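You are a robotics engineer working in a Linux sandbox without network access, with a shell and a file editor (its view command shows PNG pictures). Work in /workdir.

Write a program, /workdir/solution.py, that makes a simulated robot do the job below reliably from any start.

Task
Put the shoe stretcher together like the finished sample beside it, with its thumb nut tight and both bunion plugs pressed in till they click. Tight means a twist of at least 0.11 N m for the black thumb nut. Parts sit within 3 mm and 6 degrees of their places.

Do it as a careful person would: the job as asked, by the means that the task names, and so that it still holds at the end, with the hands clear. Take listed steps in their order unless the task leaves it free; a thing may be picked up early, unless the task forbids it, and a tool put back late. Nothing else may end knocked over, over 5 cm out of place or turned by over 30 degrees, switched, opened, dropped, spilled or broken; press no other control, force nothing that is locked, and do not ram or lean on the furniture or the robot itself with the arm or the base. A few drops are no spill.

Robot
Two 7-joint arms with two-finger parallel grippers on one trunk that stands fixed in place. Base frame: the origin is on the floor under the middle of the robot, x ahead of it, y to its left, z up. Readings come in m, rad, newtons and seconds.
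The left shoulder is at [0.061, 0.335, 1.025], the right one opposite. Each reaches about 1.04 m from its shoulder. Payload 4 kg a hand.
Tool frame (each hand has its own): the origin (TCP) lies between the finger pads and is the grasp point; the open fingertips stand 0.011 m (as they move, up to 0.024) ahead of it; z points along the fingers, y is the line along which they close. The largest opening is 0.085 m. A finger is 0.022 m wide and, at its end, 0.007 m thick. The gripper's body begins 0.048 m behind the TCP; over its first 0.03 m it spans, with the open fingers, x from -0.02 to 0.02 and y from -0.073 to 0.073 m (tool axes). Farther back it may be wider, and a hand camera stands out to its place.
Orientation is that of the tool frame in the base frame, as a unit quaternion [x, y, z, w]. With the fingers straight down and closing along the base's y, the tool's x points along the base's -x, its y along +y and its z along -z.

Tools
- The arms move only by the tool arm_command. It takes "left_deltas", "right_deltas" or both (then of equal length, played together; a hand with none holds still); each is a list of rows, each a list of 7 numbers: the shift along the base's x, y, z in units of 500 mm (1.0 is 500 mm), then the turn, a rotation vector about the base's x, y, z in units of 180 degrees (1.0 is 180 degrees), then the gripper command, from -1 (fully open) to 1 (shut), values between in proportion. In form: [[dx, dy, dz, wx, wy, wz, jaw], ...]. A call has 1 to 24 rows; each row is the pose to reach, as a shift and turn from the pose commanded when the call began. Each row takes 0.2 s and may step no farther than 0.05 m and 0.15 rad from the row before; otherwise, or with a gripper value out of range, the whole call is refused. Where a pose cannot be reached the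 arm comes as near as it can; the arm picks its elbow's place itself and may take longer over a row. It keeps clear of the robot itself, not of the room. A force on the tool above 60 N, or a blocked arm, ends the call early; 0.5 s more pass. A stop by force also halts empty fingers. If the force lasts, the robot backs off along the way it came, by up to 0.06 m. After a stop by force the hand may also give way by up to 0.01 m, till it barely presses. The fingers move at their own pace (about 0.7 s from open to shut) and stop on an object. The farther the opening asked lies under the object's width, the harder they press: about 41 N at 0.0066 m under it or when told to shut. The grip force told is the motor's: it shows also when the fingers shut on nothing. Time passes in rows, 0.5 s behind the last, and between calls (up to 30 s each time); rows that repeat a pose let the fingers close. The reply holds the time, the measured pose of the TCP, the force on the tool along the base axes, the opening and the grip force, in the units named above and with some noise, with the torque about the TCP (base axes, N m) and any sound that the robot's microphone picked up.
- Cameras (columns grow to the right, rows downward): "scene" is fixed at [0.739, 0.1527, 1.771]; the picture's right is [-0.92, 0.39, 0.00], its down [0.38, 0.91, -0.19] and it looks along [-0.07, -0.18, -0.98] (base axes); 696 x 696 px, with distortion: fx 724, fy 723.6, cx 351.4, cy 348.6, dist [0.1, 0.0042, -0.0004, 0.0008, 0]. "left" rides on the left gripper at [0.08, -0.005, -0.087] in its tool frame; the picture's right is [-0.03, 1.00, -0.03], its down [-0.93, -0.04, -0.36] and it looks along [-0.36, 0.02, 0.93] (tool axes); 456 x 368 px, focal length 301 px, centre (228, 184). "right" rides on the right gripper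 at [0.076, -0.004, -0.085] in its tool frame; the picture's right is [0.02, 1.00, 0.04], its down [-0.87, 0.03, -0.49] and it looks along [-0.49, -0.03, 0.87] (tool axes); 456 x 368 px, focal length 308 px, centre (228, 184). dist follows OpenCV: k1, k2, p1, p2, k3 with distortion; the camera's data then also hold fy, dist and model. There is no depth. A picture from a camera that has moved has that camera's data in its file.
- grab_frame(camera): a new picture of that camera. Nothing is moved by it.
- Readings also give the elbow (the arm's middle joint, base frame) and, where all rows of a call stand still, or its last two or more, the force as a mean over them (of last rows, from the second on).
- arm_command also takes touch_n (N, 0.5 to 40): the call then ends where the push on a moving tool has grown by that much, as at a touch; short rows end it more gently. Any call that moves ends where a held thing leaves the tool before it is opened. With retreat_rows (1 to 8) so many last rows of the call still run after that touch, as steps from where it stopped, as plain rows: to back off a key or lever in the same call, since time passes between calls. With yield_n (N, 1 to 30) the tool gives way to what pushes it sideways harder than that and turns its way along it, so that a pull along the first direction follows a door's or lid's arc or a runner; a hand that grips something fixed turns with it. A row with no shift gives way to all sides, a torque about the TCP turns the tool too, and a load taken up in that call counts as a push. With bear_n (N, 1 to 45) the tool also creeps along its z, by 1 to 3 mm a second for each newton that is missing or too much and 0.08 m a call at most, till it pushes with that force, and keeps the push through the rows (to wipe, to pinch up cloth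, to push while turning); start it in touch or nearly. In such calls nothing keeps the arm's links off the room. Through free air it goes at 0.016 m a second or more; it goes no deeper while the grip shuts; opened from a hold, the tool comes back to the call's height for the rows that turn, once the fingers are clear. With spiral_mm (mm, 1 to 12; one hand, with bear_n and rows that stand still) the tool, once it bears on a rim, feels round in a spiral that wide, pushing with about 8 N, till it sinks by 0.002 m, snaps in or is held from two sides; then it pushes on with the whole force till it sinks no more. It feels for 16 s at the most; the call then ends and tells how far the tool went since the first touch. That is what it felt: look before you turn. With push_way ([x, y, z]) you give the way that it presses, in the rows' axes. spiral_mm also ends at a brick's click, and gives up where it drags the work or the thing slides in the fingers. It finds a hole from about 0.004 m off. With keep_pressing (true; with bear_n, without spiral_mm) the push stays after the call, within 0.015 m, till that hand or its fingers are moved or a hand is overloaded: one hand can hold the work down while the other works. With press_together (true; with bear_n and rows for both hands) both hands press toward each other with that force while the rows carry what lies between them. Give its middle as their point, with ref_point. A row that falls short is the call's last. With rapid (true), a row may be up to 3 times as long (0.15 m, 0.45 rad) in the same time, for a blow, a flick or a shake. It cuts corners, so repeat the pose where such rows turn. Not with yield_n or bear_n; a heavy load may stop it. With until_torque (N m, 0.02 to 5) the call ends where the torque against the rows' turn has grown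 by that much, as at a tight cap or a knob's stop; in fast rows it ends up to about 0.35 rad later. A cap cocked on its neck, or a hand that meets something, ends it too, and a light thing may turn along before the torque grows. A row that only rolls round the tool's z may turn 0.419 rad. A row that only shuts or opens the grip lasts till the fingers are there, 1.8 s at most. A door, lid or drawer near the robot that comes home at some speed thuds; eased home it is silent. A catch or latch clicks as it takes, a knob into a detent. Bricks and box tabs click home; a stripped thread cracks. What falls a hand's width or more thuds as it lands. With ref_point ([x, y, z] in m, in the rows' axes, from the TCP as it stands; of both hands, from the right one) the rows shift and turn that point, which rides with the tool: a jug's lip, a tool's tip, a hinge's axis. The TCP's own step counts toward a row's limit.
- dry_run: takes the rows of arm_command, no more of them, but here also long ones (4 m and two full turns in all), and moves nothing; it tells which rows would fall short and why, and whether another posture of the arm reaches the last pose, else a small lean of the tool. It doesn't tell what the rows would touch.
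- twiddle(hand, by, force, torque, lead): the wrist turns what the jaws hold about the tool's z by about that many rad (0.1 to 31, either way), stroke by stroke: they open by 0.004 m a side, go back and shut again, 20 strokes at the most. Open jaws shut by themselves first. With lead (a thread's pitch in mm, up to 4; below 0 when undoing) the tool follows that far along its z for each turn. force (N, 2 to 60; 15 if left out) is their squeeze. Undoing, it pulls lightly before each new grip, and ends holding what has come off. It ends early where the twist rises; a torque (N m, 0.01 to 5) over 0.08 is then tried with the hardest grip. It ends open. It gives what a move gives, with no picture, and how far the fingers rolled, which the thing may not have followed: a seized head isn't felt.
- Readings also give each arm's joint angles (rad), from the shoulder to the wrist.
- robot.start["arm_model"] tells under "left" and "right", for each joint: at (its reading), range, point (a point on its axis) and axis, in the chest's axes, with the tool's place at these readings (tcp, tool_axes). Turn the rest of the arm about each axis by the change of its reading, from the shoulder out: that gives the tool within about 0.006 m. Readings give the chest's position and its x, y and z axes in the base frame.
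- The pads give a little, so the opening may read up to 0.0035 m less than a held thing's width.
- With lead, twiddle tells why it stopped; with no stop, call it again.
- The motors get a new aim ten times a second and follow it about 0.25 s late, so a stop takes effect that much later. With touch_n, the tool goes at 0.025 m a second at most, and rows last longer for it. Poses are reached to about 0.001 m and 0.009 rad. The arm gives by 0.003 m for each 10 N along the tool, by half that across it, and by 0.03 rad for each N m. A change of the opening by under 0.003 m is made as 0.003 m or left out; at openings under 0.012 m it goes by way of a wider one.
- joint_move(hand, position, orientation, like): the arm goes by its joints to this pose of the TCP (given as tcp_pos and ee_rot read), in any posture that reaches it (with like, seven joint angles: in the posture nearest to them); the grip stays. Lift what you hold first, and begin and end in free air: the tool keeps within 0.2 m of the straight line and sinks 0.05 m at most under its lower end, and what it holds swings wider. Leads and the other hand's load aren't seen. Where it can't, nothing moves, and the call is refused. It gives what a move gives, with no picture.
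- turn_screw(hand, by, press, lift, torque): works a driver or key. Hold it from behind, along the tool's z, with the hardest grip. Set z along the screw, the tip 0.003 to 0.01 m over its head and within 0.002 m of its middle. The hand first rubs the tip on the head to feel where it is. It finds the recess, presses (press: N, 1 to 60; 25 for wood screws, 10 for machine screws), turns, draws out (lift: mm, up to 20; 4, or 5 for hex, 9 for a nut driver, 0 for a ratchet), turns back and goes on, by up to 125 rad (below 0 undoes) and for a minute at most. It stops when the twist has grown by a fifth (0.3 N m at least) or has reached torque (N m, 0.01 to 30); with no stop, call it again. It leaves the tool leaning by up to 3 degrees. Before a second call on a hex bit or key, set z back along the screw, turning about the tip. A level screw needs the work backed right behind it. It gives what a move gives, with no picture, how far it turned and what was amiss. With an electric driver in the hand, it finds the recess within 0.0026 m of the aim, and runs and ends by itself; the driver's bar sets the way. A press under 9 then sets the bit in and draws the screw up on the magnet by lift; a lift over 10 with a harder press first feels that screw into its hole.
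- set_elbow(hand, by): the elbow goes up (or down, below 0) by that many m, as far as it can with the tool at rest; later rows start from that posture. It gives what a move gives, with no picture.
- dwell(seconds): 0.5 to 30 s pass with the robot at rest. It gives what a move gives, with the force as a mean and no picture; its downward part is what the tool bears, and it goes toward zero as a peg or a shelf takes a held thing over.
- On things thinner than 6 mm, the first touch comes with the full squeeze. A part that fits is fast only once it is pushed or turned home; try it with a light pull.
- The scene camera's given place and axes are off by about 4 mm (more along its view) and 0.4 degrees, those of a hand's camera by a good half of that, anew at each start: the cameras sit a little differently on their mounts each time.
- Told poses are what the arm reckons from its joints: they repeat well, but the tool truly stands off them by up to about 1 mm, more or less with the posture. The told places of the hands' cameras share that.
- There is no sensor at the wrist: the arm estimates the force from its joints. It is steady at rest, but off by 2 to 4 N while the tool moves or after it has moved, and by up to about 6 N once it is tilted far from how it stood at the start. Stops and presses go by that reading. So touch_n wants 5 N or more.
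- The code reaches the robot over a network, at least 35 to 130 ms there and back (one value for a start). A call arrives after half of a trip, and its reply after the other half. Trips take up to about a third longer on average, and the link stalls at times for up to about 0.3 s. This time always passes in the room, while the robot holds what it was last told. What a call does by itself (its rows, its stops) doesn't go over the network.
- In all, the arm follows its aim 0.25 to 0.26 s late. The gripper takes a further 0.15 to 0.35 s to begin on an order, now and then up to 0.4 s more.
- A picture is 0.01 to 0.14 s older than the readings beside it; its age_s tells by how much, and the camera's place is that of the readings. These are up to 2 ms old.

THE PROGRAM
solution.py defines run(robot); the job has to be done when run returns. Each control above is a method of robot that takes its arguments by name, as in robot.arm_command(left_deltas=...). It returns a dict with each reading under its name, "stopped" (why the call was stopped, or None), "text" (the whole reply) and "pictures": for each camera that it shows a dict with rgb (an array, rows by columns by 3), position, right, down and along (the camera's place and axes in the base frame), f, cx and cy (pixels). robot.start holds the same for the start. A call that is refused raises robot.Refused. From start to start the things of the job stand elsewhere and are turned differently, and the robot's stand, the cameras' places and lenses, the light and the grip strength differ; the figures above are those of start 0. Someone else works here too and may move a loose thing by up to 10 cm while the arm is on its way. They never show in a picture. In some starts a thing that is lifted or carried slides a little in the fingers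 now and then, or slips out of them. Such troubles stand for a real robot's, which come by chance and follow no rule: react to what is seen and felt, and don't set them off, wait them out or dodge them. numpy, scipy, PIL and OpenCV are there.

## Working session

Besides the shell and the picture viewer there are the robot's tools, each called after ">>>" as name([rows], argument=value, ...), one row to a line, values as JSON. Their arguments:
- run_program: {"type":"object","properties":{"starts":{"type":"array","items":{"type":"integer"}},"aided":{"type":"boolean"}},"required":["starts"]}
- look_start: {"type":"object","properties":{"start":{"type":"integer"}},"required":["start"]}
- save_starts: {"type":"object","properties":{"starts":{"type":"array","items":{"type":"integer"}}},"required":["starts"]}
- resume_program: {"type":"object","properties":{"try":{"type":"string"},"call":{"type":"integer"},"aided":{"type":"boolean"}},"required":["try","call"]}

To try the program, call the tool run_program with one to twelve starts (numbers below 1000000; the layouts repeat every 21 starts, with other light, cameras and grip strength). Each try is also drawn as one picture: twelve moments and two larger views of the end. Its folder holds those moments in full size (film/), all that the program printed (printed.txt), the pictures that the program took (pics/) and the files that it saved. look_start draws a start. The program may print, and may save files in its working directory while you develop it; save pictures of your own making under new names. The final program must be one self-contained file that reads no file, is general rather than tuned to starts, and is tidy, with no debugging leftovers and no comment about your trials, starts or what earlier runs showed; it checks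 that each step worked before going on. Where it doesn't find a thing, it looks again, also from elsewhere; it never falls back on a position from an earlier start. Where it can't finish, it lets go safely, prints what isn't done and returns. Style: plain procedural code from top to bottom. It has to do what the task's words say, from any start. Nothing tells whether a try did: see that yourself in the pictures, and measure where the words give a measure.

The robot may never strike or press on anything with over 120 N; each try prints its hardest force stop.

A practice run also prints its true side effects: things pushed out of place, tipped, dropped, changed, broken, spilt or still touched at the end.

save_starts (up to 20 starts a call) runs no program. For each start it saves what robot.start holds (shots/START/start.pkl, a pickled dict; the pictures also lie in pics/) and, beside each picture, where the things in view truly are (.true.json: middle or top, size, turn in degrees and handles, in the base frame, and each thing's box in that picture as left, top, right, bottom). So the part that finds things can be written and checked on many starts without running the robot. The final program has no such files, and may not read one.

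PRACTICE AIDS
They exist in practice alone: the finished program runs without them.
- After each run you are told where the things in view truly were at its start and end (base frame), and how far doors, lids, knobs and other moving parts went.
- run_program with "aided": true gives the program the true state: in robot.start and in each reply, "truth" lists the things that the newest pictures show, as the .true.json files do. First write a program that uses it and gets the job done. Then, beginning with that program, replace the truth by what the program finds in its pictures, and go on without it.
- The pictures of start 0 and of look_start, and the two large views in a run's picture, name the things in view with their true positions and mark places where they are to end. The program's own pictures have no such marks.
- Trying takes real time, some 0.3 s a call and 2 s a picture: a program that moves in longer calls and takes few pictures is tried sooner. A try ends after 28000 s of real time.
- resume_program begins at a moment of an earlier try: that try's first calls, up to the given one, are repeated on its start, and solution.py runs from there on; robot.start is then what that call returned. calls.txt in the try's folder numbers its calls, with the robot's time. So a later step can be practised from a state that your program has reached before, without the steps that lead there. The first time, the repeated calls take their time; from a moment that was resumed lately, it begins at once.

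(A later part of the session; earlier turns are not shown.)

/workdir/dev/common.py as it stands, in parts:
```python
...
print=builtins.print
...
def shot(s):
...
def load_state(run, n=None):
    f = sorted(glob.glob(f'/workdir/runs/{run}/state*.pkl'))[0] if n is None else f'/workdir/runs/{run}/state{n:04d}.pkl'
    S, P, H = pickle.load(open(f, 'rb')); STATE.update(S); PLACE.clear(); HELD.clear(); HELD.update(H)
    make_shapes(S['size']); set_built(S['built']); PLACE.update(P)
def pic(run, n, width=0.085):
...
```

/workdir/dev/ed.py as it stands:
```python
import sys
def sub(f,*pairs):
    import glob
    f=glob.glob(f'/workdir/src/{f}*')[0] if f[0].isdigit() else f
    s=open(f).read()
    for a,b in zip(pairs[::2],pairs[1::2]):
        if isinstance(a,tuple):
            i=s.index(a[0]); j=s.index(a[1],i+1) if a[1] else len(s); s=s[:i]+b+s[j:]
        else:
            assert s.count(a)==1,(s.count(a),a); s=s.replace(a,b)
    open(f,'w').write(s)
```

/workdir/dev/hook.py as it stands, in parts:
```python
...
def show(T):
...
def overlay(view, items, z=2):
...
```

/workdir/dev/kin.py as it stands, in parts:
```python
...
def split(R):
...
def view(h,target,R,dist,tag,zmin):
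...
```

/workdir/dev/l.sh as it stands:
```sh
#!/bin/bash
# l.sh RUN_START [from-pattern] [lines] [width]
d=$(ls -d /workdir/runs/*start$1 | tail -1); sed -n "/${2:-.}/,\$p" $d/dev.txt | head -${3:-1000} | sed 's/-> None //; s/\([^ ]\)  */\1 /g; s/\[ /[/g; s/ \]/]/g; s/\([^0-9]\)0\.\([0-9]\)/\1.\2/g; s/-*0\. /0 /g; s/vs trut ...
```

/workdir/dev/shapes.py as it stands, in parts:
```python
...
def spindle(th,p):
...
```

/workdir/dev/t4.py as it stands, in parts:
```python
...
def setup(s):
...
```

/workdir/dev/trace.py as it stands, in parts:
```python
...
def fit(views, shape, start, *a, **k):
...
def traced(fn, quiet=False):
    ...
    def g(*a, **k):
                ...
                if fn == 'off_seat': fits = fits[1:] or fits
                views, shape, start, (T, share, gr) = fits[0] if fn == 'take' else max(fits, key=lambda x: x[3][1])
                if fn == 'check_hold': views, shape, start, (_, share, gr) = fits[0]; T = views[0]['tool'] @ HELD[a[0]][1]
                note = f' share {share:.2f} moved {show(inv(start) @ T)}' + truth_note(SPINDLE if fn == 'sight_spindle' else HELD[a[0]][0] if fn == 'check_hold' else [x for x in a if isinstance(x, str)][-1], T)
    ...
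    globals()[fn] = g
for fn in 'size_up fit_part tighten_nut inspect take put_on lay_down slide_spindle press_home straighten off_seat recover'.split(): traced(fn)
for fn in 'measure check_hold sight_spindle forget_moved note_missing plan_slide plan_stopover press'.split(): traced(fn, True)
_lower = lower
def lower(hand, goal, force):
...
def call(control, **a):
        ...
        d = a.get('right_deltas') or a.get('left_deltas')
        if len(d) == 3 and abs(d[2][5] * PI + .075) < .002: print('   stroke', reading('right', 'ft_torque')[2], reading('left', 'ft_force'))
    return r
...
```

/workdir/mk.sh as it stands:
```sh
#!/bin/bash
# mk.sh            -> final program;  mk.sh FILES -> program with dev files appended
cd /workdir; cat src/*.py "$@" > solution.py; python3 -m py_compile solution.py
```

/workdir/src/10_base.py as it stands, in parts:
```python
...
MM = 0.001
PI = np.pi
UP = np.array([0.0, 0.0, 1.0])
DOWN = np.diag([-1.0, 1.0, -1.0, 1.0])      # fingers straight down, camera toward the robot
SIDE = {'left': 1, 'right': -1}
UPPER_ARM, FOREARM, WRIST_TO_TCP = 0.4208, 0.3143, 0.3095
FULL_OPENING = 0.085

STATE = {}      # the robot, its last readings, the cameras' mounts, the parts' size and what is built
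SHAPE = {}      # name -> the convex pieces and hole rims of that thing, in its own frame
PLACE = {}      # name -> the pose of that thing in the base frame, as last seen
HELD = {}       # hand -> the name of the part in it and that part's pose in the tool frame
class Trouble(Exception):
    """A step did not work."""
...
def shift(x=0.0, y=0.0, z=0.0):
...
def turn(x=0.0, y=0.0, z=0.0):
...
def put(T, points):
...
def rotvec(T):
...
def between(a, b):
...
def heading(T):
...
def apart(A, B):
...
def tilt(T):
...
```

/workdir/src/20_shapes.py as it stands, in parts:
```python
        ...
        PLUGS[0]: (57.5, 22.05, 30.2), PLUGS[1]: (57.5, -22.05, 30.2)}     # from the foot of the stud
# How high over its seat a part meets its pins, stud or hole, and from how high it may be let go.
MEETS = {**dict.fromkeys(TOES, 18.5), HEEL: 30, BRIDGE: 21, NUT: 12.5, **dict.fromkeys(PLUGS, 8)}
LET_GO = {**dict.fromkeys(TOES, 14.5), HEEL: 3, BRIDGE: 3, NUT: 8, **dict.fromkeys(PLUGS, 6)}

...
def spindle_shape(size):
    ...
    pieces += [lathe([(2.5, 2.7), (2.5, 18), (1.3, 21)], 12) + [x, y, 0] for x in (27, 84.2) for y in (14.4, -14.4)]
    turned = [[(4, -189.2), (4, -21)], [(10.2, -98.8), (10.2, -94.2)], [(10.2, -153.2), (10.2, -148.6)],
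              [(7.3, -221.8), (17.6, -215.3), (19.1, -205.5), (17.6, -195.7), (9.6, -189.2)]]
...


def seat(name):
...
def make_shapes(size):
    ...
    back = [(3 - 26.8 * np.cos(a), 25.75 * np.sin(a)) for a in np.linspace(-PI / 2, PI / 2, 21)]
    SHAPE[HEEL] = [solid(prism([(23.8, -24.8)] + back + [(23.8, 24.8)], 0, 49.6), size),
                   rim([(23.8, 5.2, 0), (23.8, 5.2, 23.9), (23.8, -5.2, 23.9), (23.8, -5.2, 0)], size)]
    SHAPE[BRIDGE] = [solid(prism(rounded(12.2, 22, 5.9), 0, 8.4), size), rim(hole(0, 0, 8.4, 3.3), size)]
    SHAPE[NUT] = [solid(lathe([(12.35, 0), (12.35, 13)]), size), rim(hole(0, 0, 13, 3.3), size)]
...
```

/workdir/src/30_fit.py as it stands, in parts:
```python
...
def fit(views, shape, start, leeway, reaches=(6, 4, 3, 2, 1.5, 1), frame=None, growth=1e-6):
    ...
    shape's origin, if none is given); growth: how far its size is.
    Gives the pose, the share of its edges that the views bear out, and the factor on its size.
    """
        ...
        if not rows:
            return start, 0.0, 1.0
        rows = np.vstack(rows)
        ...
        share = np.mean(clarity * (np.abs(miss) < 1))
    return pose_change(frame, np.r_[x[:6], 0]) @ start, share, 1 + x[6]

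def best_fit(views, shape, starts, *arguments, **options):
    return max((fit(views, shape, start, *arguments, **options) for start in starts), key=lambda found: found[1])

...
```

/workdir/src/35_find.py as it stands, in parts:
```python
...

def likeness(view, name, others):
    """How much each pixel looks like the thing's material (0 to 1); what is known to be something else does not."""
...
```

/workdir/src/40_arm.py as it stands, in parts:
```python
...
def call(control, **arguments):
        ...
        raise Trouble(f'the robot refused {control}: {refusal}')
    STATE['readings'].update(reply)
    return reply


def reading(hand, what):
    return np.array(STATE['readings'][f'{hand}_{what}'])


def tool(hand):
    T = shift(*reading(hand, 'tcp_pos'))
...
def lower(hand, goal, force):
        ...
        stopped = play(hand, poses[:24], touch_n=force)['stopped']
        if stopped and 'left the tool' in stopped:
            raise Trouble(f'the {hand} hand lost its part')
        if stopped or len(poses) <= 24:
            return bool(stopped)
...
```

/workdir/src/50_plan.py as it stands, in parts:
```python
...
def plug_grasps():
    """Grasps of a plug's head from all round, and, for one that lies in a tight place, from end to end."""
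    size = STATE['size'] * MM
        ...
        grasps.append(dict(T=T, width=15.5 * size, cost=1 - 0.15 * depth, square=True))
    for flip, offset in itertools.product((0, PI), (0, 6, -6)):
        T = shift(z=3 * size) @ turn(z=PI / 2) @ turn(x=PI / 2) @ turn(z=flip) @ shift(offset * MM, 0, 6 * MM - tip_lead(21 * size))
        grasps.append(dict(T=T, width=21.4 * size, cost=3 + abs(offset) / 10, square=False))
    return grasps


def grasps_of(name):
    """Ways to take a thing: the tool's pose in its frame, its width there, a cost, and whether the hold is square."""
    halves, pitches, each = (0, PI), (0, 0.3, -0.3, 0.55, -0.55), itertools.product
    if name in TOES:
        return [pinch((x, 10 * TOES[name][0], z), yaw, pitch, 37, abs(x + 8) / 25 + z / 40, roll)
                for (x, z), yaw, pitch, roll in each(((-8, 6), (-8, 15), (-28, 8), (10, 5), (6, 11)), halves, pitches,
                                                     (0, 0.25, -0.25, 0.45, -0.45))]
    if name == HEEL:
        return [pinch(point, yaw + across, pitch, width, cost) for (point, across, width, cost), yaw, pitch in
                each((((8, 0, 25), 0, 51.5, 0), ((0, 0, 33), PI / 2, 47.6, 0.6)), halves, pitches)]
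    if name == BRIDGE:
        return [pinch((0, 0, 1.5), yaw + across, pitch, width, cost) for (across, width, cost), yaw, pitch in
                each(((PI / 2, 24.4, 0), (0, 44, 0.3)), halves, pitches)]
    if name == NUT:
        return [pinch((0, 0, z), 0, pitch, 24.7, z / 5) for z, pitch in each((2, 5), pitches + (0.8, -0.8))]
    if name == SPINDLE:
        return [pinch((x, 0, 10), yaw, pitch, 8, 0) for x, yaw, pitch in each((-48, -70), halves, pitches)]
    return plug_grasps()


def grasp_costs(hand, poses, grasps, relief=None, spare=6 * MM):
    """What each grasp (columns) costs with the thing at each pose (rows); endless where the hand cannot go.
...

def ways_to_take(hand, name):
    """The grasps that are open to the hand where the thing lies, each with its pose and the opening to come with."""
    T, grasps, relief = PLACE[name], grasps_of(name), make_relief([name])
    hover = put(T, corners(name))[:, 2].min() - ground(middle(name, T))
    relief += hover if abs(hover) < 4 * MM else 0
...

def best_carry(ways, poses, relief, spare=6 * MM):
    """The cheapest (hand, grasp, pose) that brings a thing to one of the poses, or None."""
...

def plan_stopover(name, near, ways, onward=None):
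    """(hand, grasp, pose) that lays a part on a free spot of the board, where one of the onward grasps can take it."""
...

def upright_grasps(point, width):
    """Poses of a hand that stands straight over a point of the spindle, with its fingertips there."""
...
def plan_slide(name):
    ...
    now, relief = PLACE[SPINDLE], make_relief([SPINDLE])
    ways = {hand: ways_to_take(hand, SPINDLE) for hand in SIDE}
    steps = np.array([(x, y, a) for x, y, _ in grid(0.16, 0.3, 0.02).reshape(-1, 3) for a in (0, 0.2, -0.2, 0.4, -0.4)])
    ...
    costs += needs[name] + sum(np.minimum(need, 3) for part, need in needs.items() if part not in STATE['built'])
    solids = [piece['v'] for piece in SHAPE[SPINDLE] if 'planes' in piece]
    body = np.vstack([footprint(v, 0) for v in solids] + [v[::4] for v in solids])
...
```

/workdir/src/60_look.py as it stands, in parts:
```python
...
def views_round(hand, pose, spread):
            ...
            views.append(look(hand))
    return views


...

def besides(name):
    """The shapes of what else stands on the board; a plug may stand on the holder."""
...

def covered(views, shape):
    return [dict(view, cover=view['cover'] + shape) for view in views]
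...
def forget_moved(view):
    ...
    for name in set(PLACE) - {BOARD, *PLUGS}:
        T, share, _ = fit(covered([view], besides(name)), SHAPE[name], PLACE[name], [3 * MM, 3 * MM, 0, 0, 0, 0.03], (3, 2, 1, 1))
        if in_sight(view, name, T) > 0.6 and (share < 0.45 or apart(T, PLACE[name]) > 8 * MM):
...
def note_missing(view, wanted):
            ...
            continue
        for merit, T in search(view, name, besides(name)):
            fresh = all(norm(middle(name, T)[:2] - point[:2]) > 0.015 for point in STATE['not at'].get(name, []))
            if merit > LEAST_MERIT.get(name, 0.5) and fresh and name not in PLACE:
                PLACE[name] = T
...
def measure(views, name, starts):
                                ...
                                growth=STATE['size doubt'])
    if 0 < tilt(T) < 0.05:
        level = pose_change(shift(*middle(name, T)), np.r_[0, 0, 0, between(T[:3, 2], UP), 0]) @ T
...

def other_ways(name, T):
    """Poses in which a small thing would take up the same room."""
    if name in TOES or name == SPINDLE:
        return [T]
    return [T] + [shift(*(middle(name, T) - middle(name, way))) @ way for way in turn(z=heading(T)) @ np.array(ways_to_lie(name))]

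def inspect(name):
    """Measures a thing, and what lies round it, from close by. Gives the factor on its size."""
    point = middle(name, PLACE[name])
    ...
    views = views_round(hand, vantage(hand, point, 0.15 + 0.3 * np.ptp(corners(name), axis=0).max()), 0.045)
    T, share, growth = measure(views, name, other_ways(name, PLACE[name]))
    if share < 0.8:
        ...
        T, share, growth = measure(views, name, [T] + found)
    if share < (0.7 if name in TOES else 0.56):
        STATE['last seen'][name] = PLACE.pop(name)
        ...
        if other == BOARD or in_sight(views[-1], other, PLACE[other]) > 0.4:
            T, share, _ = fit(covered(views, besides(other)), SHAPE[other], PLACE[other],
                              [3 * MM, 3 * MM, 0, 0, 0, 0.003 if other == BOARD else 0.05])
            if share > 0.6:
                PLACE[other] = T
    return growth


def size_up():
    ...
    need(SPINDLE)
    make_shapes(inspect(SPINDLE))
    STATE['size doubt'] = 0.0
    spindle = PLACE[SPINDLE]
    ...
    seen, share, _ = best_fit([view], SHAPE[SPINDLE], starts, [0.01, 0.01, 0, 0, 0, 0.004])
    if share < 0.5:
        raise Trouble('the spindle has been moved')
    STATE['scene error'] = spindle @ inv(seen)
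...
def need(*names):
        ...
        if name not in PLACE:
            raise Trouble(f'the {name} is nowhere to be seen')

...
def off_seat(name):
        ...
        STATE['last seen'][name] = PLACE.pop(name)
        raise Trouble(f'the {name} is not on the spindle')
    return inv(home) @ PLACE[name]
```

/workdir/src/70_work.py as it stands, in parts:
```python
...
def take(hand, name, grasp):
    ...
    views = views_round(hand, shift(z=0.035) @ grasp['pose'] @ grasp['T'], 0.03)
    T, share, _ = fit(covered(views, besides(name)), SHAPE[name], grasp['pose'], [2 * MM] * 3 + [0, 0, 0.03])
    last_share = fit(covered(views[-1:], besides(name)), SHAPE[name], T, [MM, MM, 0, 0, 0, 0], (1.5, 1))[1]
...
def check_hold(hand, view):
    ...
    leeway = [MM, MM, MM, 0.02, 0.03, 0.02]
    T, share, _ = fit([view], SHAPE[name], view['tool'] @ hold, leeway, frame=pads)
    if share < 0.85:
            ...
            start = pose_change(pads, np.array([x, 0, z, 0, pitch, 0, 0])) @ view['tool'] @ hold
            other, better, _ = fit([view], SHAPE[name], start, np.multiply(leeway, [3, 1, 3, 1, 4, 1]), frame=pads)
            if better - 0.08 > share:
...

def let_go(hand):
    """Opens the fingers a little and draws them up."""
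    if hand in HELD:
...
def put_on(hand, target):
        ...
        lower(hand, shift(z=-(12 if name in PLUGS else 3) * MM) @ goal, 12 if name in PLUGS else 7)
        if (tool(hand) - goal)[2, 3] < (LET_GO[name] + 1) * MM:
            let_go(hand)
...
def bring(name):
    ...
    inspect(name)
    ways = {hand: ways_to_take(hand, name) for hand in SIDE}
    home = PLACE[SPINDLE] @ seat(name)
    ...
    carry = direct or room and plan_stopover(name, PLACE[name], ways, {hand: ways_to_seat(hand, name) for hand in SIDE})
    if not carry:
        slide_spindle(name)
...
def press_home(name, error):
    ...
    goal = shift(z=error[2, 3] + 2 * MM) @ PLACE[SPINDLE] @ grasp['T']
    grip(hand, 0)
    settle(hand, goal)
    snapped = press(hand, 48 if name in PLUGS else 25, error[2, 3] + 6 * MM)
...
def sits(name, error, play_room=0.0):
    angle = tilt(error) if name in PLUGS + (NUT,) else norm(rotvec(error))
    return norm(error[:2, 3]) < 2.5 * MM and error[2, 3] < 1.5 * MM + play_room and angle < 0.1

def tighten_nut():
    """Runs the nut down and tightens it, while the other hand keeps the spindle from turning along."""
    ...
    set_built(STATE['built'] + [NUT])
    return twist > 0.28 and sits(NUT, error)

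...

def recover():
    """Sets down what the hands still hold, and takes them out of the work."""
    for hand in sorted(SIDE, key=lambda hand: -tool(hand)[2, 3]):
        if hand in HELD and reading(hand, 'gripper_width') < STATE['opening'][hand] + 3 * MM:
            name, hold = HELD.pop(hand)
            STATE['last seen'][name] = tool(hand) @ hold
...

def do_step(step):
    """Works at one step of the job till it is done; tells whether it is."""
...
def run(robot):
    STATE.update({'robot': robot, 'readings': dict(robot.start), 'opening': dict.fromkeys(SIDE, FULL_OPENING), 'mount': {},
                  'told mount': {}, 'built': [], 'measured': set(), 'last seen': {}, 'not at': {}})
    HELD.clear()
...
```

```bash
cd /workdir && cat > /tmp/a.py <<'E'
exec(open('dev/common.py').read())
run='020_start15'
load_state(run,851)
name=PLUGS[1]
ways={h:ways_to_take(h,name) for h in SIDE}; on={h:ways_to_seat(h,name) for h in SIDE}
_b=least_costs; L=[]
def least_costs(*a):
    r=_b(*a); L.append((a[1],r)); return r
print(plan_stopover(name,PLACE[name],ways,on)); print([(len(p),np.isfinite(r).sum()) for p,r in L])
P=np.array(L[0][0])
for h in SIDE:
  for g in on[h]:
    T=P@g['T']; s=strain(h,T); print(h,np.isfinite(s).sum(), np.unique(T[:,2,2].round(2)), (np.isfinite(s)&(T[:,2,2]<-.2)).sum())
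print(P[:,:2,3].min(0),P[:,:2,3].max(0))
E
python3 /tmp/a.py | head -8;python3 /tmp/a.py | tail -2
```

```text
None
[(3416, np.int64(1639)), (3416, np.int64(1387))]
left 753 [0.] 0
left 698 [-0.39  0.39] 618
left 704 [-0.91  0.91] 704
left 719 [-0.94  0.94] 719
left 716 [-0.94  0.94] 716
left 708 [-0.97  0.97] 708
right 704 [-0.97  0.97] 704
[ 0.5414 -0.2906] [0.7796 0.3279]
```

```bash
cd /workdir && cat > /tmp/a.py <<'E'
exec(open('dev/common.py').read())
run='020_start18'
load_state(run,387)
fs=sorted(glob.glob(f'runs/{run}/pics/*scene.png')); n=int(fs[-1].split('/')[-1][:3])
v=pic(run,n); print([(round(m,2),show(T)) for m,T in search(v,HEEL,besides(HEEL))])
u=project(v,[.593,.234,.757]).astype(int)
a=cv2.resize(v['rgb'][u[1]-60:u[1]+62,u[0]-60:u[0]+62],(368,368),interpolation=cv2.INTER_CUBIC)
f=sorted(glob.glob(f'runs/{run}/pics/*.png')); k=f.index(fs[-1]); w=pic(run,int(f[k+1].split('/')[-1][:3]))
print([(round(m,2),show(T)) for m,T in search(w,HEEL,besides(HEEL))])
cv2.imwrite('v/a.png',np.hstack([a,w['rgb']])[...,::-1])
E
python3 /tmp/a.py
```

```text
[(np.float64(0.4), '[590.8 229.6 734.6] r[ 0.   0.  63.8]'), (np.float64(0.38), '[ 941.2 -238.2  722.9] r[   0.     0.  -174.1]'), (np.float64(0.13), '[ 942.3 -280.5  722.9] r[  0.    0.  161.9]')]
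[(np.float64(0.36), '[586.8 225.9 734.6] r[ 0.  -0.  63.8]'), (np.float64(0.19), '[893.9 488.1 722.9] r[  0.   -0.  -28.4]')]
```

View /workdir/v/a.png

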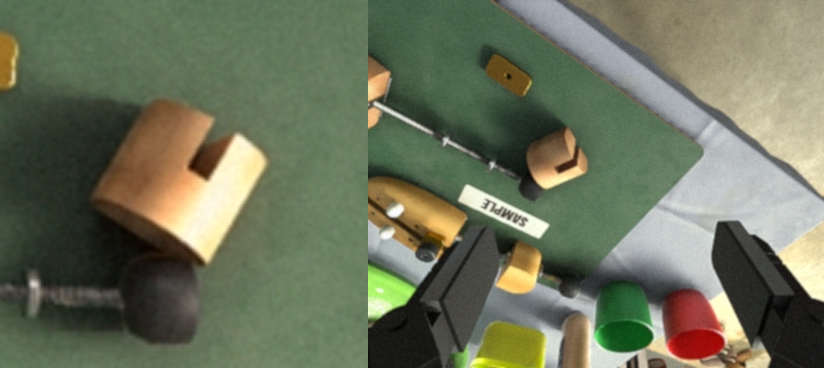

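```bash
cd /workdir && dev/l.sh 15 'tighten_nut' 75 420 | grep -E "twiddle|stroke|tighten_nut|off_seat ->" | sed -E 's/q\[[^]]*\]//; s/ r\[[^]]*\] F/ F/' | cut -c1-250 | head -24; cat > /tmp/a.py <<'E'
exec(open('dev/common.py').read())
make_shapes(1.)
for name in (*TOES,HEEL):
    v=corners(name); h=ConvexHull(v); p=np.random.uniform(v.min(0),v.max(0),(20000,3)); c=p[(p@h.equations[:,:3].T+h.equations[:,3]).max(1)<0].mean(0)
    n=h.equations[:,:3]; d=-(n@c+h.equations[:,3])
    print(name,c*1000,{(*np.round(n[i],2).tolist(),round(float(d[i])*1000,1)) for i in range(len(n)) if d[i]<=d[n@n[i]>.98].min()+1e-9})
E
python3 /tmp/a.py
```

```text
tighten_nut() #263 t=422.2
 off_seat -> [.2 0 4.5] r[.9 -1.2 -0.] share .64 moved [2.3 -2.3 .4] r[0 0 -.2] T [.7 .1 -54.1] o050
   #296 twiddle right [667.2 -16.3 822.9] F[1.1 -.8 0.] M[.17 -.05 .07]  ['fingers rolled: 15.882', 'strokes: 6']
   #297 twiddle right [666.3 -16.5 821.8] F[.8 1.3 -.4] M[-.15 .12 .11]  ['fingers rolled: 15.708', 'strokes: 6']
   #298 twiddle right [666.3 -17.4 821.9] F[2.1 .6 -.2] M[-.03 .18 .17]  ['fingers rolled: 1.676', 'strokes: 3', 'stopped: the twist at the wrist rose to the torque asked for']
   stroke .46 [1.6 -1.6 2.7]
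   stroke .34 [1.7 -1.7 2.8]
   stroke .35 [1.4 -1.6 3.1]
   stroke .21 [1.4 -1.6 3.1]
   stroke .33 [1.3 -1.5 3.1]
   stroke .18 [.7 -1.1 2.9]
 off_seat -> [.9 -.1 .3] r[1.5 -3.9 1.3] share .71 moved [2.1 -2. -.2] r[0 0 -1.4] T [0 .1 -50.] o054
tighten_nut -> False
tighten_nut() #320 t=696.4
 off_seat -> [.5 -.3 0.] r[1.2 -2.8 1.1] share .64 moved [-2.4 3.2 -.6] r[0 0 -.1] T [.8 -.1 -50.6] o056
   #355 twiddle right [664.8 -15.8 819.2] F[1.6 1.1 .9] M[-.2 .14 .21]  ['fingers rolled: .401', 'strokes: 2', 'stopped: the twist at the wrist rose to the torque asked for']
   stroke .54 [-.2 -2.5 2.5]
   stroke .48 [-.4 -2.4 2.9]
   stroke .48 [-.7 -2.3 2.9]
   stroke .37 [-.9 -2.3 2.7]
   stroke .28 [-1. -2.2 2.7]
   stroke .17 [-1.2 -2.2 2.6]
 off_seat -> [.8 -.1 .1] r[.7 -4.3 1.2] share .70 moved [.8 -.1 .1] r[.7 -4.3 1.2] T [0 -.6 .4] o060
tighten_nut -> False
long toe block [-20.2317   7.6483  15.4666] {(0.01, 0.34, -0.94, 20.4), (0.0, -1.0, 0.0, 16.3), (-0.06, 0.59, 0.8, 24.9), (1.0, 0.0, -0.0, 85.0), (-0.07, 0.89, -0.45, 23.3), (-1.0, -0.0, 0.0, 54.2), (-0.0, -0.0, -1.0, 15.5), (0.27, 0.15, 0.95, 17.9), (-0.05, 1.0, 0.02, 20.2), (-0.01, 0.15, 0.99, 24.2)}
short toe block [-22.5885  -7.5485  15.8028] {(-0.01, -0.15, 0.99, 23.8), (-0.06, -0.59, 0.8, 24.5), (0.01, -0.37, -0.93, 21.0), (0.27, -0.15, 0.95, 18.3), (-0.07, -0.9, -0.44, 23.6), (-0.06, -1.0, 0.02, 20.3), (0.0, 0.0, -1.0, 15.8), (-0.0, 1.0, 0.0, 16.2), (-1.0, 0.0, -0.0, 51.8), (1.0, -0.0, 0.0, 78.0)}
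heel block [ 2.4578  0.0259 24.7014] {(1.0, -0.0, -0.0, 21.3), (-0.22, 0.97, -0.0, 25.6), (-0.22, -0.97, -0.0, 25.6), (-0.0, -0.0, -1.0, 24.7), (-0.0, 0.0, 1.0, 24.9)}
```

```bash
cd /workdir && cat dev/t4.py; grep -n "search\|ways_to_lie\|STATE" dev/t2.py dev/t3.py | cut -c1-160
```

```text
exec(open('/workdir/dev/common.py').read())
def setup(s):
    st,tr=shot(s); PLACE.clear(); STATE['built']=[]
    make_shapes([t for t in tr if 'spindle' in t['name']][0]['size'][0]/.315); k=STATE['size']
    S=truth_pose(SPINDLE,tr)
    b=[t for t in tr if 'board' in t['name']]
    p=st['pictures']['scene']
    B=shift(*b[0]['centre'][:2],S[2,3])@turn(z=np.radians(b[0]['yaw'])) if b else find_board(make_view(p,told_camera(p)),S[2,3])
    PLACE.update({BOARD:B,HOLDER:B@shift(.083*k,-.115*k),SAMPLE:B@shift(-.142*k,.1205*k)})
    for n in [SPINDLE]+list(SEAT):
        try: T=truth_pose(n,tr,PLUGS.index(n) if n in PLUGS else 0)
        except IndexError: continue
        PLACE[n]=T@turn(z=PI/2) if n in PLUGS else T
for s in eval(sys.argv[1]):
    setup(s); out=f'{s}:'; t0=time.time()
    for name in list(SEAT):
        if name not in PLACE: set_built(STATE['built']+[name]); continue
        out+=f' | {name[:4]}'
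        for _ in range(3):
            ways={h:ways_to_take(h,name) for h in SIDE}
            c=best_carry({h:square(g) for h,g in ways.items()},PLACE[SPINDLE]@seats(name),make_relief([name]))
            if c: out+=f' {c[0][0]}{grasp_costs(c[0],[c[2]],[c[1]])[0,0]:.1f}'; break
            on={h:ways_to_seat(h,name) for h in SIDE}
            if not any(ways.values()): out+=' NOTAKE'; break
            c=any(on.values()) and plan_stopover(name,PLACE[name],ways,on)
            if c: out+=f' relay{c[0][0]}{apart(c[2],PLACE[name]):.2f}'+'' *c[1]['square']+'!'*(not c[1]['square']); PLACE[name]=c[2]; continue
            c=plan_slide(name)
            if c: out+=f' slide{c[0][0]}{apart(c[2],PLACE[SPINDLE]):.2f}'; PLACE[SPINDLE]=c[2]; continue
            out+=' FAIL'; break
        set_built(STATE['built']+[name])
        if name==NUT or name in PLUGS:
            a,b=nut_and_knob_hands(); R=make_relief(); S=[PLACE[SPINDLE]]
            okk=(best_carry({a:upright_grasps(SEAT[NUT],25)},S,None) and best_carry({b:knob_grasps()},S,make_relief([SPINDLE]))) if name==NUT else best_carry(dict.fromkeys(SIDE,upright_grasps(SEAT[name],0)),S,None)
            if not okk:
                c=plan_slide(name)
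                if c: out+=f' Slide{c[0][0]}{apart(c[2],PLACE[SPINDLE]):.2f}'; PLACE[SPINDLE]=c[2]
                else: out+=' NOSLIDE'
    print(out,round(time.time()-t0),flush=True)
dev/t2.py:6:    make_shapes([t for t in tr if 'spindle' in t['name']][0]['size'][0]/.315 if known else 1.); STATE['size doubt']=.005 if known else .02
dev/t2.py:11:        f=search(v,name,others)
dev/t3.py:6:    make_shapes([t for t in tr if 'spindle' in t['name']][0]['size'][0]/.315); STATE['size doubt']=.005
dev/t3.py:12:            f=search(v,name,others)
dev/t3.py:19:    for m,T in search(v,PLUGS[0],others):
```

```bash
cd /workdir && cat > /tmp/e.py <<'E'
exec(open('dev/ed.py').read())
sub('20','[(4, -189.2), (4, -21)]','[(3.7, -189.2), (3.7, -21)]',
("    SHAPE[HEEL] = [","    SHAPE[BRIDGE]"),'''    slot = prism([(23.8, 5.2), (23.8, -5.2), (-23.3, -5.2), (-23.3, 5.2)], 0, 23.9).reshape(-1, 3)
    SHAPE[HEEL] = [solid(prism([(23.8, -24.8)] + back + [(23.8, 24.8)], 0, 49.6), size)]
    SHAPE[HEEL] += [rim(slot[face], size) for face in ([0, 4, 5, 1], [2, 6, 7, 3], [0, 1, 2, 3])]
''')
sub('30','''Gives the pose, the share of its edges that the views bear out, and the factor on its size.''',
'''Gives the pose, the share of its edges that the views bear out, the factor on its size, and how much speaks for it all.''',
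'return start, 0.0, 1.0','return start, 0.0, 1.0, 0.0',
'@ start, share, 1 + x[6]','@ start, share, 1 + x[6], share ** 2 * len(rows)',
'key=lambda found: found[1])','key=lambda found: found[3])[:3]')
sub('35','def likeness(','''def ways_to_tumble(name):
    """Turns that come near any way in which a fallen thing may lie."""
    steps, few = np.arange(-3, 9) * PI / 6, np.array([-1, 0, 1])
    headings, pitches, rolls = ((np.r_[0.14 * few, PI + 0.14 * few], 0.25 * few, steps) if name in TOES else
                                (steps, steps[:7], steps) if name == HEEL else
                                (steps[:6], steps[:7], 0.5 * few) if name == BRIDGE else
                                (steps, steps[3:7] if name == NUT else steps[3:10], [0]))
    return [turn(z=a) @ turn(y=b) @ turn(x=c) for a, b, c in itertools.product(headings, pitches, rolls)]


def likeness(''')
sub('40',"""    STATE['readings'].update(reply)
    return reply
""","""    STATE['readings'].update(reply)
    for hand in list(HELD):
        if 'left the tool' in str(reply.get('stopped')) or reading(hand, 'gripper_width') < STATE['opening'][hand] + 2 * MM:
            name, hold = HELD.pop(hand)
            STATE['last seen'][name] = tool(hand) @ hold
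            STATE['tumbled'].add(name)
            raise Trouble(f'the {name} has slipped out of the {hand} hand')
    return reply
""","""        if stopped and 'left the tool' in stopped:
            raise Trouble(f'the {hand} hand lost its part')
""","")
sub('50',"""from all round, and, for one that lies in a tight place, from end to end.""","from all round.",
("    for flip, offset in itertools.product((0, PI), (0, 6, -6)):","def grasps_of"),'''    return grasps


def turning_grasps(centre, widths, yaws):
    """Slanting grasps from four sides, with which a block can be turned from one face onto another."""
    grasps = [(k, pinch((0, 0, -7), yaw, 0.8, widths[k % 2], 1)) for k, yaw in itertools.product(range(4), yaws)]
    return [dict(grasp, T=shift(*np.multiply(centre, STATE['size'] * MM)) @ turn(x=k * PI / 2) @ grasp['T']) for k, grasp in grasps]


def rough_grasps(name):
    """Grasps from straight above that take a thing just as it lies."""
    grasps, T = [], PLACE[name]
    for yaw, offset in itertools.product(np.arange(24) * PI / 12, (0, 6, -6)):
        frame = inv(T) @ shift(*middle(name, T)) @ turn(z=yaw) @ DOWN
        across = put(inv(frame), corners(name))[:, 1]
        width = np.ptp(across)
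        if width < 0.066:
            grasps.append(dict(T=frame @ shift(offset * MM, across.min() + width / 2, 6 * MM - tip_lead(width)),
                               width=width, cost=abs(offset) / 6 + 100 * width, square=False))
    return grasps


''',
"""(0, 0.25, -0.25, 0.45, -0.45))]
""","""(0, 0.25, -0.25, 0.45, -0.45))
                ] + turning_grasps((-46, 6 * TOES[name][0], 18), (34.5, 40), (PI,))
""",
"47.6, 0.6)), halves, pitches)]","""47.6, 0.6)), halves, pitches)
                ] + turning_grasps((4, 0, 28), (51.5, 49.6), halves)""",
'''def ways_to_take(hand, name):
    """The grasps that are open to the hand where the thing lies, each with its pose and the opening to come with."""
    T, grasps, relief = PLACE[name], grasps_of(name), make_relief([name])''',
'''def ways_to_take(hand, name, grasps):
    """Those of the grasps that are open to the hand where the thing lies, each with its pose and the opening to come with."""
    T, relief = PLACE[name], make_relief([name])''',
("def plan_stopover","def upright_grasps"),'''def plan_stopover(name, face, near, ways, onward=None):
    """(hand, grasp, pose) that lays a part, turned so, on a free spot of the board where an onward grasp can take it."""
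    lying = resting(name, face)
    relief, under = make_relief([name]), footprint(put(lying, corners(name)), 10 * MM)
    spots = np.array([PLACE[BOARD] @ shift(*point) for point in grid(0.33, 0.13, 0.025).reshape(-1, 3)])
    spots = (spots[:, None] @ [turn(z=a) for a in np.arange(12) * PI / 6]).reshape(-1, 4, 4)
    border, rolls = (0.04, np.array([turn(), turn(z=PI)])) if name in PLUGS else (0, turn()[None])
    poses = [T @ lying @ roll for T in spots if on_board(put(T, under), border) and is_free(put(T, under), relief) for roll in rolls]
    costs = least_costs(ways, poses) + [4 * apart(T, near) for T in poses]
    if onward:
        costs += least_costs(onward, poses).reshape(-1, len(rolls)).min(1).repeat(len(rolls))
    for k in np.argsort(costs)[:min(np.isfinite(costs).sum(), 600)]:
        carry = best_carry(ways, [shift(z=2 * MM) @ poses[k]], relief)
        if carry and (not onward or best_carry(onward, poses[k] @ rolls, relief, 24 * MM)):
            return carry[:2] + (poses[k],)
    return None


def plan_carry(name):
    """The next carry (hand, grasp, pose) that brings a loose part nearer to its seat, or None, and whether it ends there."""
    now, home = PLACE[name], PLACE[SPINDLE] @ seat(name)
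    onward = {hand: ways_to_seat(hand, name) for hand in SIDE}
    in_the_way = heights_under(make_relief([name, SPINDLE]), 0, put(home, footprint(corners(name), 4 * MM))).max()
    if in_the_way > home[2, 3] + 2 * MM or not any(onward.values()):
        return None, False
    ways = {hand: ways_to_take(hand, name, grasps_of(name)) for hand in SIDE}
    direct = best_carry({hand: square(ways[hand]) for hand in SIDE}, PLACE[SPINDLE] @ seats(name), make_relief([name]))
    carry = direct or plan_stopover(name, turn(y=PI / 2 if name in PLUGS else 0), now, ways, onward)
    any_grasp = dict.fromkeys(SIDE, square(grasps_of(name)))
    if not carry and (name in TOES or name == HEEL) and tilt(now) > 0.8:
        carry = plan_stopover(name, turn(y=PI / 2 if name == HEEL else -PI / 2), now, ways, any_grasp)
    if not carry:
        carry = plan_stopover(name, now, now, {hand: ways_to_take(hand, name, rough_grasps(name)) for hand in SIDE}, any_grasp)
    return carry, bool(direct)


''',
"ways_to_take(hand, SPINDLE) for","ways_to_take(hand, SPINDLE, grasps_of(SPINDLE)) for",
"    solids = [piece['v']","""    outline = ConvexHull(corners(SAMPLE)[:, :2]).equations
    for part in set(PLACE) & set(SEAT):
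        points = inv(poses) @ PLACE[part] @ np.insert(corners(part)[::5], 3, 1, 1).T
        gaps = (outline @ points[:, [0, 1, 3]]).max(1).min(1)
        costs += (6 if part == name else 1.5) * np.exp(-np.maximum(gaps, 0) / 0.02)
    solids = [piece['v']""")
sub('60',('def besides','def covered'),'''def besides(*names):
    """The shapes of what else stands on the board."""
    return shapes_of(set(PLACE) - {BOARD, *names})


def lookalikes(name):
    """The shapes in whose place that thing is not sought. A plug may stand on the holder, a fallen part lie on the spindle."""
    spared = [name] + [HOLDER] * (name in PLUGS)
    if name not in STATE['tumbled'] or SPINDLE not in PLACE:
        return besides(*spared)
    return besides(SPINDLE, *spared) + [piece for part in STATE['built'] if MATERIALS[part] == MATERIALS[name]
                                        for piece in moved(SHAPE[part], PLACE[SPINDLE] @ seat(part))]


''',
"T, share, _ = fit(covered([view], besides(name))","T, share, *_ = fit(covered([view], besides(name))",
"search(view, name, besides(name)):","search(view, name, lookalikes(name)):",
"            if merit > LEAST_MERIT.get(name, 0.5) and fresh","""            anyhow = name in STATE['tumbled'] and on_board(middle(name, T)[None], -0.03)
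            if merit > (0.25 if anyhow else LEAST_MERIT.get(name, 0.5)) and fresh""",
("    if 0 < tilt(T) < 0.05:","def other_ways"),'''    if lean and tilt(T) < 0.05:
        level = pose_change(shift(*middle(name, T)), np.r_[0, 0, 0, between(T[:3, 2], UP), 0]) @ T
        T, share, *_ = fit(views, SHAPE[name], level, [3 * MM] * 3 + [0, 0, 0.05], (1.5, 1, 1))
    return T, share, growth


def turned_in_place(name, T, ways):
    return [shift(*(middle(name, T) - middle(name, way))) @ way for way in turn(z=heading(T)) @ np.array(ways)]


''',
("    if name in TOES or name == SPINDLE:\n        return [T]","def inspect"),'''    return [T] if name in TOES or name == SPINDLE else [T] + turned_in_place(name, T, ways_to_lie(name))


def tumbled_ways(view, name, T):
    """The likeliest poses of a fallen thing that shows in the view about where it would at T."""
    point = on_level(view['T'][:3, 3], middle(name, T), PLACE[BOARD][2, 3] + 0.025)
    starts = turned_in_place(name, shift(*(point - middle(name, T))) @ T, ways_to_tumble(name))
    found = [fit([view], SHAPE[name], start, [0.012] * 3 + [0.3] * 3, (10, 7, 5, 3, 2, 1.5), shift(*point)) for start in starts]
    return [result[0] for result in sorted(found, key=lambda result: -result[3])[:12]]


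''',
"from close by. Gives the factor on its size.","from close by. Gives the views.",
("    T, share, growth = measure(views, name, other_ways(name, PLACE[name]))","    if share < (0.7"),'''    T, share, _ = measure(views, name, other_ways(name, PLACE[name]))
    if share < 0.8:
        rough = [pose for _, pose in search(views[-1], name, lookalikes(name))[:2]]
        T, share, _ = measure(views, name, [T] + [way for pose in rough for way in other_ways(name, pose)])
        if share < 0.75 and name in SEAT:
            T, share, _ = measure(views, name, [T] + [way for pose in rough for way in tumbled_ways(views[-1], name, pose)])
''',
"            T, share, _ = fit(covered(views, besides(other)), SHAPE[other], PLACE[other],\n                              [","            T, share, *_ = fit(covered(views, besides(other)), SHAPE[other], PLACE[other],\n                               [",
"    return growth\n","    return views\n",
"    make_shapes(inspect(SPINDLE))\n","""    views = inspect(SPINDLE)
    for _ in range(3):
        PLACE[SPINDLE], _, growth = measure(views, SPINDLE, [PLACE[SPINDLE]])
        make_shapes(STATE['size'] * growth)
""",
"            raise Trouble(f'the {name} is nowhere","            STATE['tumbled'] |= {name} & set(SEAT)\n            raise Trouble(f'the {name} is nowhere",
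"""    if share < 0.5:
        STATE['last seen'][SPINDLE]""","""    if share < (0.45 if views[1:] else 0.4):
        STATE['last seen'][SPINDLE]""",
"        raise Trouble(f'the {name} is not on the spindle')","        STATE['tumbled'].add(name)\n        raise Trouble(f'the {name} is not on the spindle')")
sub('70',"T, share, _ = fit(covered(views, besides(name))","T, share, *_ = fit(covered(views, besides(name))",
"T, share, _ = fit([view]","T, share, *_ = fit([view]","other, better, _ = fit","other, better, *_ = fit",
"< (LET_GO[name] + 1) * MM","< ENGAGED[name] * MM",
("    ways = {hand: ways_to_take(hand, name) for hand in SIDE}","    if not carry:"),"    carry, direct = plan_carry(name)\n",
("    grip(hand, 0)\n    rest, twist","    let_go(hand)\n    let_go(helper)"),"    tight = try_twist(hand)\n",
"return twist > 0.28 and sits","return tight and sits",
"def tighten_nut():",'''def try_twist(hand):
    """Grips the nut and turns it on in small steps; tells whether it stood up to twice the twist that is asked."""
    play(hand, [tool(hand) @ turn(z=0.02 * k) for k in (1, 2, 3)])
    rest = reading(hand, 'ft_torque')[2]
    grip(hand, 0)
    for _ in range(12):
        play(hand, [tool(hand) @ turn(z=0.015 * k) for k in (1, 2)])
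        if reading(hand, 'ft_torque')[2] - rest > 2 * TIGHT:
            return True
    return False


def tighten_nut():''',
"    angle = tilt(error) if name in PLUGS + (NUT,) else norm(rotvec(error))","    angle = 0 if name == NUT else tilt(error) if name in PLUGS else norm(rotvec(error))",
("def recover","def do_step"),'''def set_aside(hand):
    """Lays the held part on a free spot or, failing that, where it came from."""
    name, hold = HELD[hand]
    origin, ways = STATE['last seen'][name], {hand: [dict(T=inv(hold), width=float(reading(hand, 'gripper_width')), cost=0)]}
    carry = plan_stopover(name, turn(y=PI / 2 if name in PLUGS else 0), origin, ways) or plan_stopover(name, origin, origin, ways)
    lay_down(hand, carry[2] if carry else origin)


def clear_hands():
    """Sets down what the hands still hold, and takes them out of the work."""
    for hand in sorted(SIDE, key=lambda hand: -tool(hand)[2, 3]):
        for attempt in range(3):
            try:
                if hand in HELD and HELD[hand][0] != SPINDLE:
                    if attempt == 0:
                        set_aside(hand)
                    else:
                        lower(hand, shift(z=PLACE[BOARD][2, 3] - tool(hand)[2, 3]) @ tool(hand), 6)
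                if hand in HELD or reading(hand, 'finger_force') > 5:
                    let_go(hand)
                park(hand)
                break
            except Trouble as trouble:
                print(f'clearing the {hand} hand: {trouble}')


''',
"""            try:
                recover()
            except Trouble as trouble:
                print(f'{step}: {trouble}')
""","            clear_hands()\n","    recover()\n","    clear_hands()\n","'measured': set(),","'measured': set(), 'tumbled': set(),")
sub('20',"# How high over its seat a part meets its pins, stud or hole, and from how high it may be let go.","# How high over its seat a part meets its pins, stud or hole, under what height it is on them, and where it is let go.",
"LET_GO = {","ENGAGED = {**dict.fromkeys(TOES, 15.5), HEEL: 5, BRIDGE: 5, NUT: 10.5, **dict.fromkeys(PLUGS, 9.5)}\nLET_GO = {")
sub('10',"FULL_OPENING = 0.085\n","FULL_OPENING = 0.085\nTIGHT = 0.11    # N m\n")
sub('dev/trace.py',"(T, share, gr) =","(T, share, gr, _) =","(_, share, gr) =","(_, share, gr, _) =","x[3][1])","x[3][3])","off_seat recover","off_seat clear_hands",
"plan_stopover press'","plan_stopover press try_twist'",
"if len(d) == 3 and abs(d[2][5] * PI + .075) < .002:","if len(d) in (2, 3) and min(abs(d[-1][5] * PI + .03), abs(d[-1][5] * PI + .06)) < .0005:")
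sub('dev/t4.py',("            ways={h:ways_to_take(h,name) for h in SIDE}","            if c: out+=f' relay"),"""            c,direct=plan_carry(name)
            if direct: out+=f' {c[0][0]}'; break
""","PLACE[n]=T@turn(z=PI/2) if n in PLUGS else T","PLACE[n]=T\n        if n in PLUGS: m=middle(n,T); PLACE[n]=shift(*m)@turn(z=np.random.uniform(0,7))@shift(*-m)@T@turn(z=PI/2)")
sub('dev/common.py',"STATE.update(S);","STATE.update({'tumbled':set(),**S});")
E
python3 /tmp/e.py && ./mk.sh dev/hook.py dev/trace.py && cat > /tmp/a.py <<'E'
exec(open('dev/common.py').read())
make_shapes(1.)
for g in turning_grasps((-46,6,18),(34.5,40),(PI,)): print(np.round(g['T'][:3,2],2), np.round(put(g['T'],[.08,0,-.087])*1000), np.round(put(g['T'],[0,0,tip_lead(g['width'])-.012])*1000))
E
python3 /tmp/a.py; (python3 dev/t4.py 'range(0,11)' > /tmp/o1 2>&1 & python3 dev/t4.py 'range(11,21)' > /tmp/o2 2>&1; wait; cat /tmp/o1 /tmp/o2 | sed 's/ | [a-z]* [lr] |/ |/g; s/ | [a-z]* [lr] |/ |/g; s/ | [a-z]* [lr] |/ |/g')
```

```text
[ 0.72 -0.   -0.7 ] [-62.   6. 151.] [-47.   6.  25.]
[ 0.72  0.7  -0.  ] [ -61. -127.   18.] [-47.  -1.  18.]
[0.72 0.   0.7 ] [ -62.    6. -115.] [-47.   6.  11.]
[ 0.72 -0.7   0.  ] [-61. 139.  18.] [-47.  13.  18.]
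0: | long slidel0.06 relayr0.18 r | firs relayl0.04! r | seco r 14
1: | heel relayl0.03 r | seco r 8
2: | seco r 8
3: | long relayr0.02 l | shor relayr0.08 l | thum l Slidel0.16 | firs relayl0.02 r | seco relayl0.10! l 15
4: | long relayr0.02! r | shor relayr0.06 r | firs relayl0.10! relayl0.00! relayl0.00! | seco FAIL 21
5: | firs slider0.10 slider0.02 slider0.03 | seco r 20
6: | long slidel0.08 relayr0.17 r | seco relayr0.07 r 12
7: | seco relayr0.08 r 6
8: | long relayr0.04 l | thum l Slidel0.12 | firs relayl0.08! l | seco l 7
9: | firs relayr0.08! r | seco r 6
10: | firs relayl0.02 r | seco relayl0.10! r 6
11: | long slidel0.06 r | firs relayr0.02 r | seco r 12
12: | firs relayl0.10! r | seco r 11
13: | firs relayl0.04 l | seco l 9
14: | firs relayr0.09! r | seco relayr0.06 r 11
15: | seco r 8
16: | shor slidel0.11 slidel0.02 slidel0.02 | firs relayl0.08! relayl0.00 r | seco r 15
17: | thum r Slidel0.04 | seco r 8
18: | shor slidel0.12 r | seco l 8
19: | firs relayr0.10 r | seco r 9
20: | thum r Slider0.04 | seco r 8
```

```bash
cd /workdir && sed -i 's/(34.5, 40), (PI,))/(34.5, 40), (0,))/' src/50_plan.py && cat > /tmp/a.py <<'E'
import sys; sys.argv=['','[]']
exec(open('dev/t4.py').read())
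f=lambda g:(int(np.degrees(np.arctan2(-g['T'][0,2],-g['T'][2,2]))))
ims=[]
for s,name in ((4,PLUGS[0]),(4,PLUGS[1]),(5,PLUGS[0]),(16,'short toe block')):
    setup(s); L=list(SEAT); set_built(L[:L.index(name)])
    print(s,name,show(PLACE[name]),'spindle',show(PLACE[SPINDLE]))
    for h in SIDE: print('  ',h,'take',sorted({f(g) for g in ways_to_take(h,name,grasps_of(name))}),'rough',len(ways_to_take(h,name,rough_grasps(name))),'seat',sorted({f(g) for g in ways_to_seat(h,name)}))
    r=make_relief()[0]; ims.append(np.clip((r-PLACE[BOARD][2,3]+.015)*3000,0,255).astype(np.uint8)[350:1350:2,150:650:2].T[::-1,::-1])
cv2.imwrite('v/a.png',np.vstack([np.hstack(ims[:2]),np.hstack(ims[2:])]))
E
python3 /tmp/a.py
```

```text
4 first plug [627.  114.  727.1] r[-159.4  -83.6   -0. ] spindle [ 681.2 -148.6  725. ] r[  0.   0. -87.]
   left take [-134, 134] rough 72 seat []
   right take [-134, 134] rough 0 seat [0, 22, 65, 70, 75]
4 second plug [730.5  76.9 733. ] r[ 28.7 -86.6  28.7] spindle [ 681.2 -148.6  725. ] r[  0.   0. -87.]
   left take [] rough 0 seat [22, 75]
   right take [] rough 0 seat [0, 22, 65, 70, 75]
5 first plug [601.  -40.  730.9] r[ 0.   0.  43.6] spindle [717.6 -78.5 721. ] r[ -0.  -0. -95.]
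   left take [] rough 0 seat [22]
   right take [] rough 0 seat [0, 22, 65, 70, 75]
16 short toe block [ 765.6 -149.   731. ] r[ 0.  0. 71.] spindle [705.   26.4 731. ] r[  0.   0. -75.]
   left take [17, 31] rough 0 seat []
   right take [-31, -17, 0, 17, 31] rough 0 seat []
```

View /workdir/v/a.png

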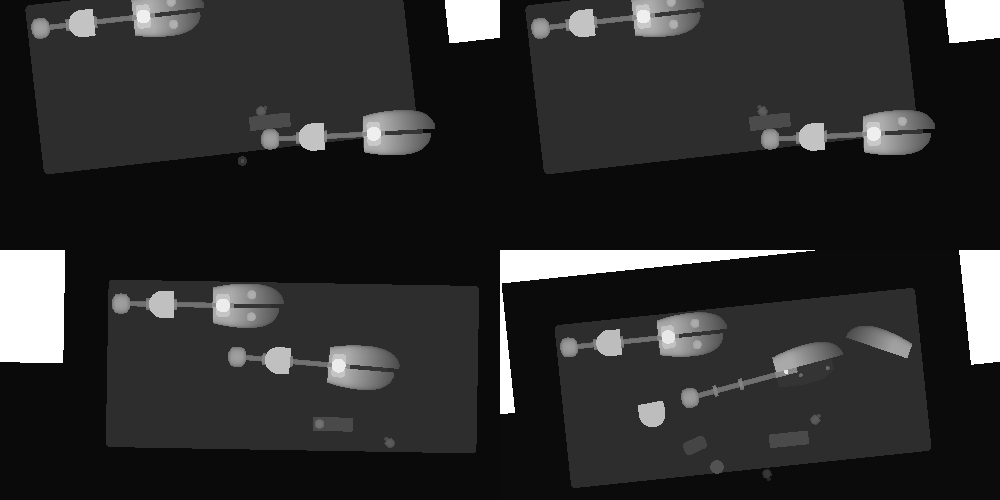

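```bash
cd /workdir && cat > /tmp/e.py <<'E'
exec(open('dev/ed.py').read())
sub('50',"hover = put(T, corners(name))[:, 2].min() - ground(middle(name, T))","hover = put(T, SHAPE[name][0]['v'])[:, 2].min() - heights_under(relief, 0, middle(name, T))",
"relief=None, spare=6 * MM","relief=None, spare=4 * MM","relief, spare=6 * MM","relief, spare=4 * MM")
E
python3 /tmp/e.py; python3 dev/t4.py '(5,16)'; cat > /tmp/a.py <<'E'
exec(open('dev/common.py').read())
ims=[]
for s in (4,25):
    st,tr=shot(s); make_shapes(1.); p=st['pictures']['scene']; v=make_view(p,told_camera(p)); B=find_board(v,.73); print(show(B),[t for t in tr if 'board' in t['name']])
    ims.append(cv2.resize(overlay(v,[(SHAPE[BOARD],B)],1),None,fx=.7,fy=.7))
cv2.imwrite('v/a.png',np.hstack(ims)[...,::-1])
E
python3 /tmp/a.py
```

```text
5: | long r | shor r | heel l | brid r | thum r | firs r | seco r 4
16: | long l | shor relayr0.03 l | heel l | brid l | thum l Slidel0.12 | firs relayl0.09 r | seco r 5
[809.9 156.  730. ] r[  0.    0.  -83.5] []
[808.  143.6 730. ] r[ -0.   -0.  -83.2] [{'name': 'stretcher work board', 'centre': [0.81, 0.152, 0.724], 'size': [0.751, 0.337, 0.021], 'yaw': -83.0, 'tilt': 0, 'foot_top_z': [0.713, 0.735], 'box': [155, 206, 456, 368]}]
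```

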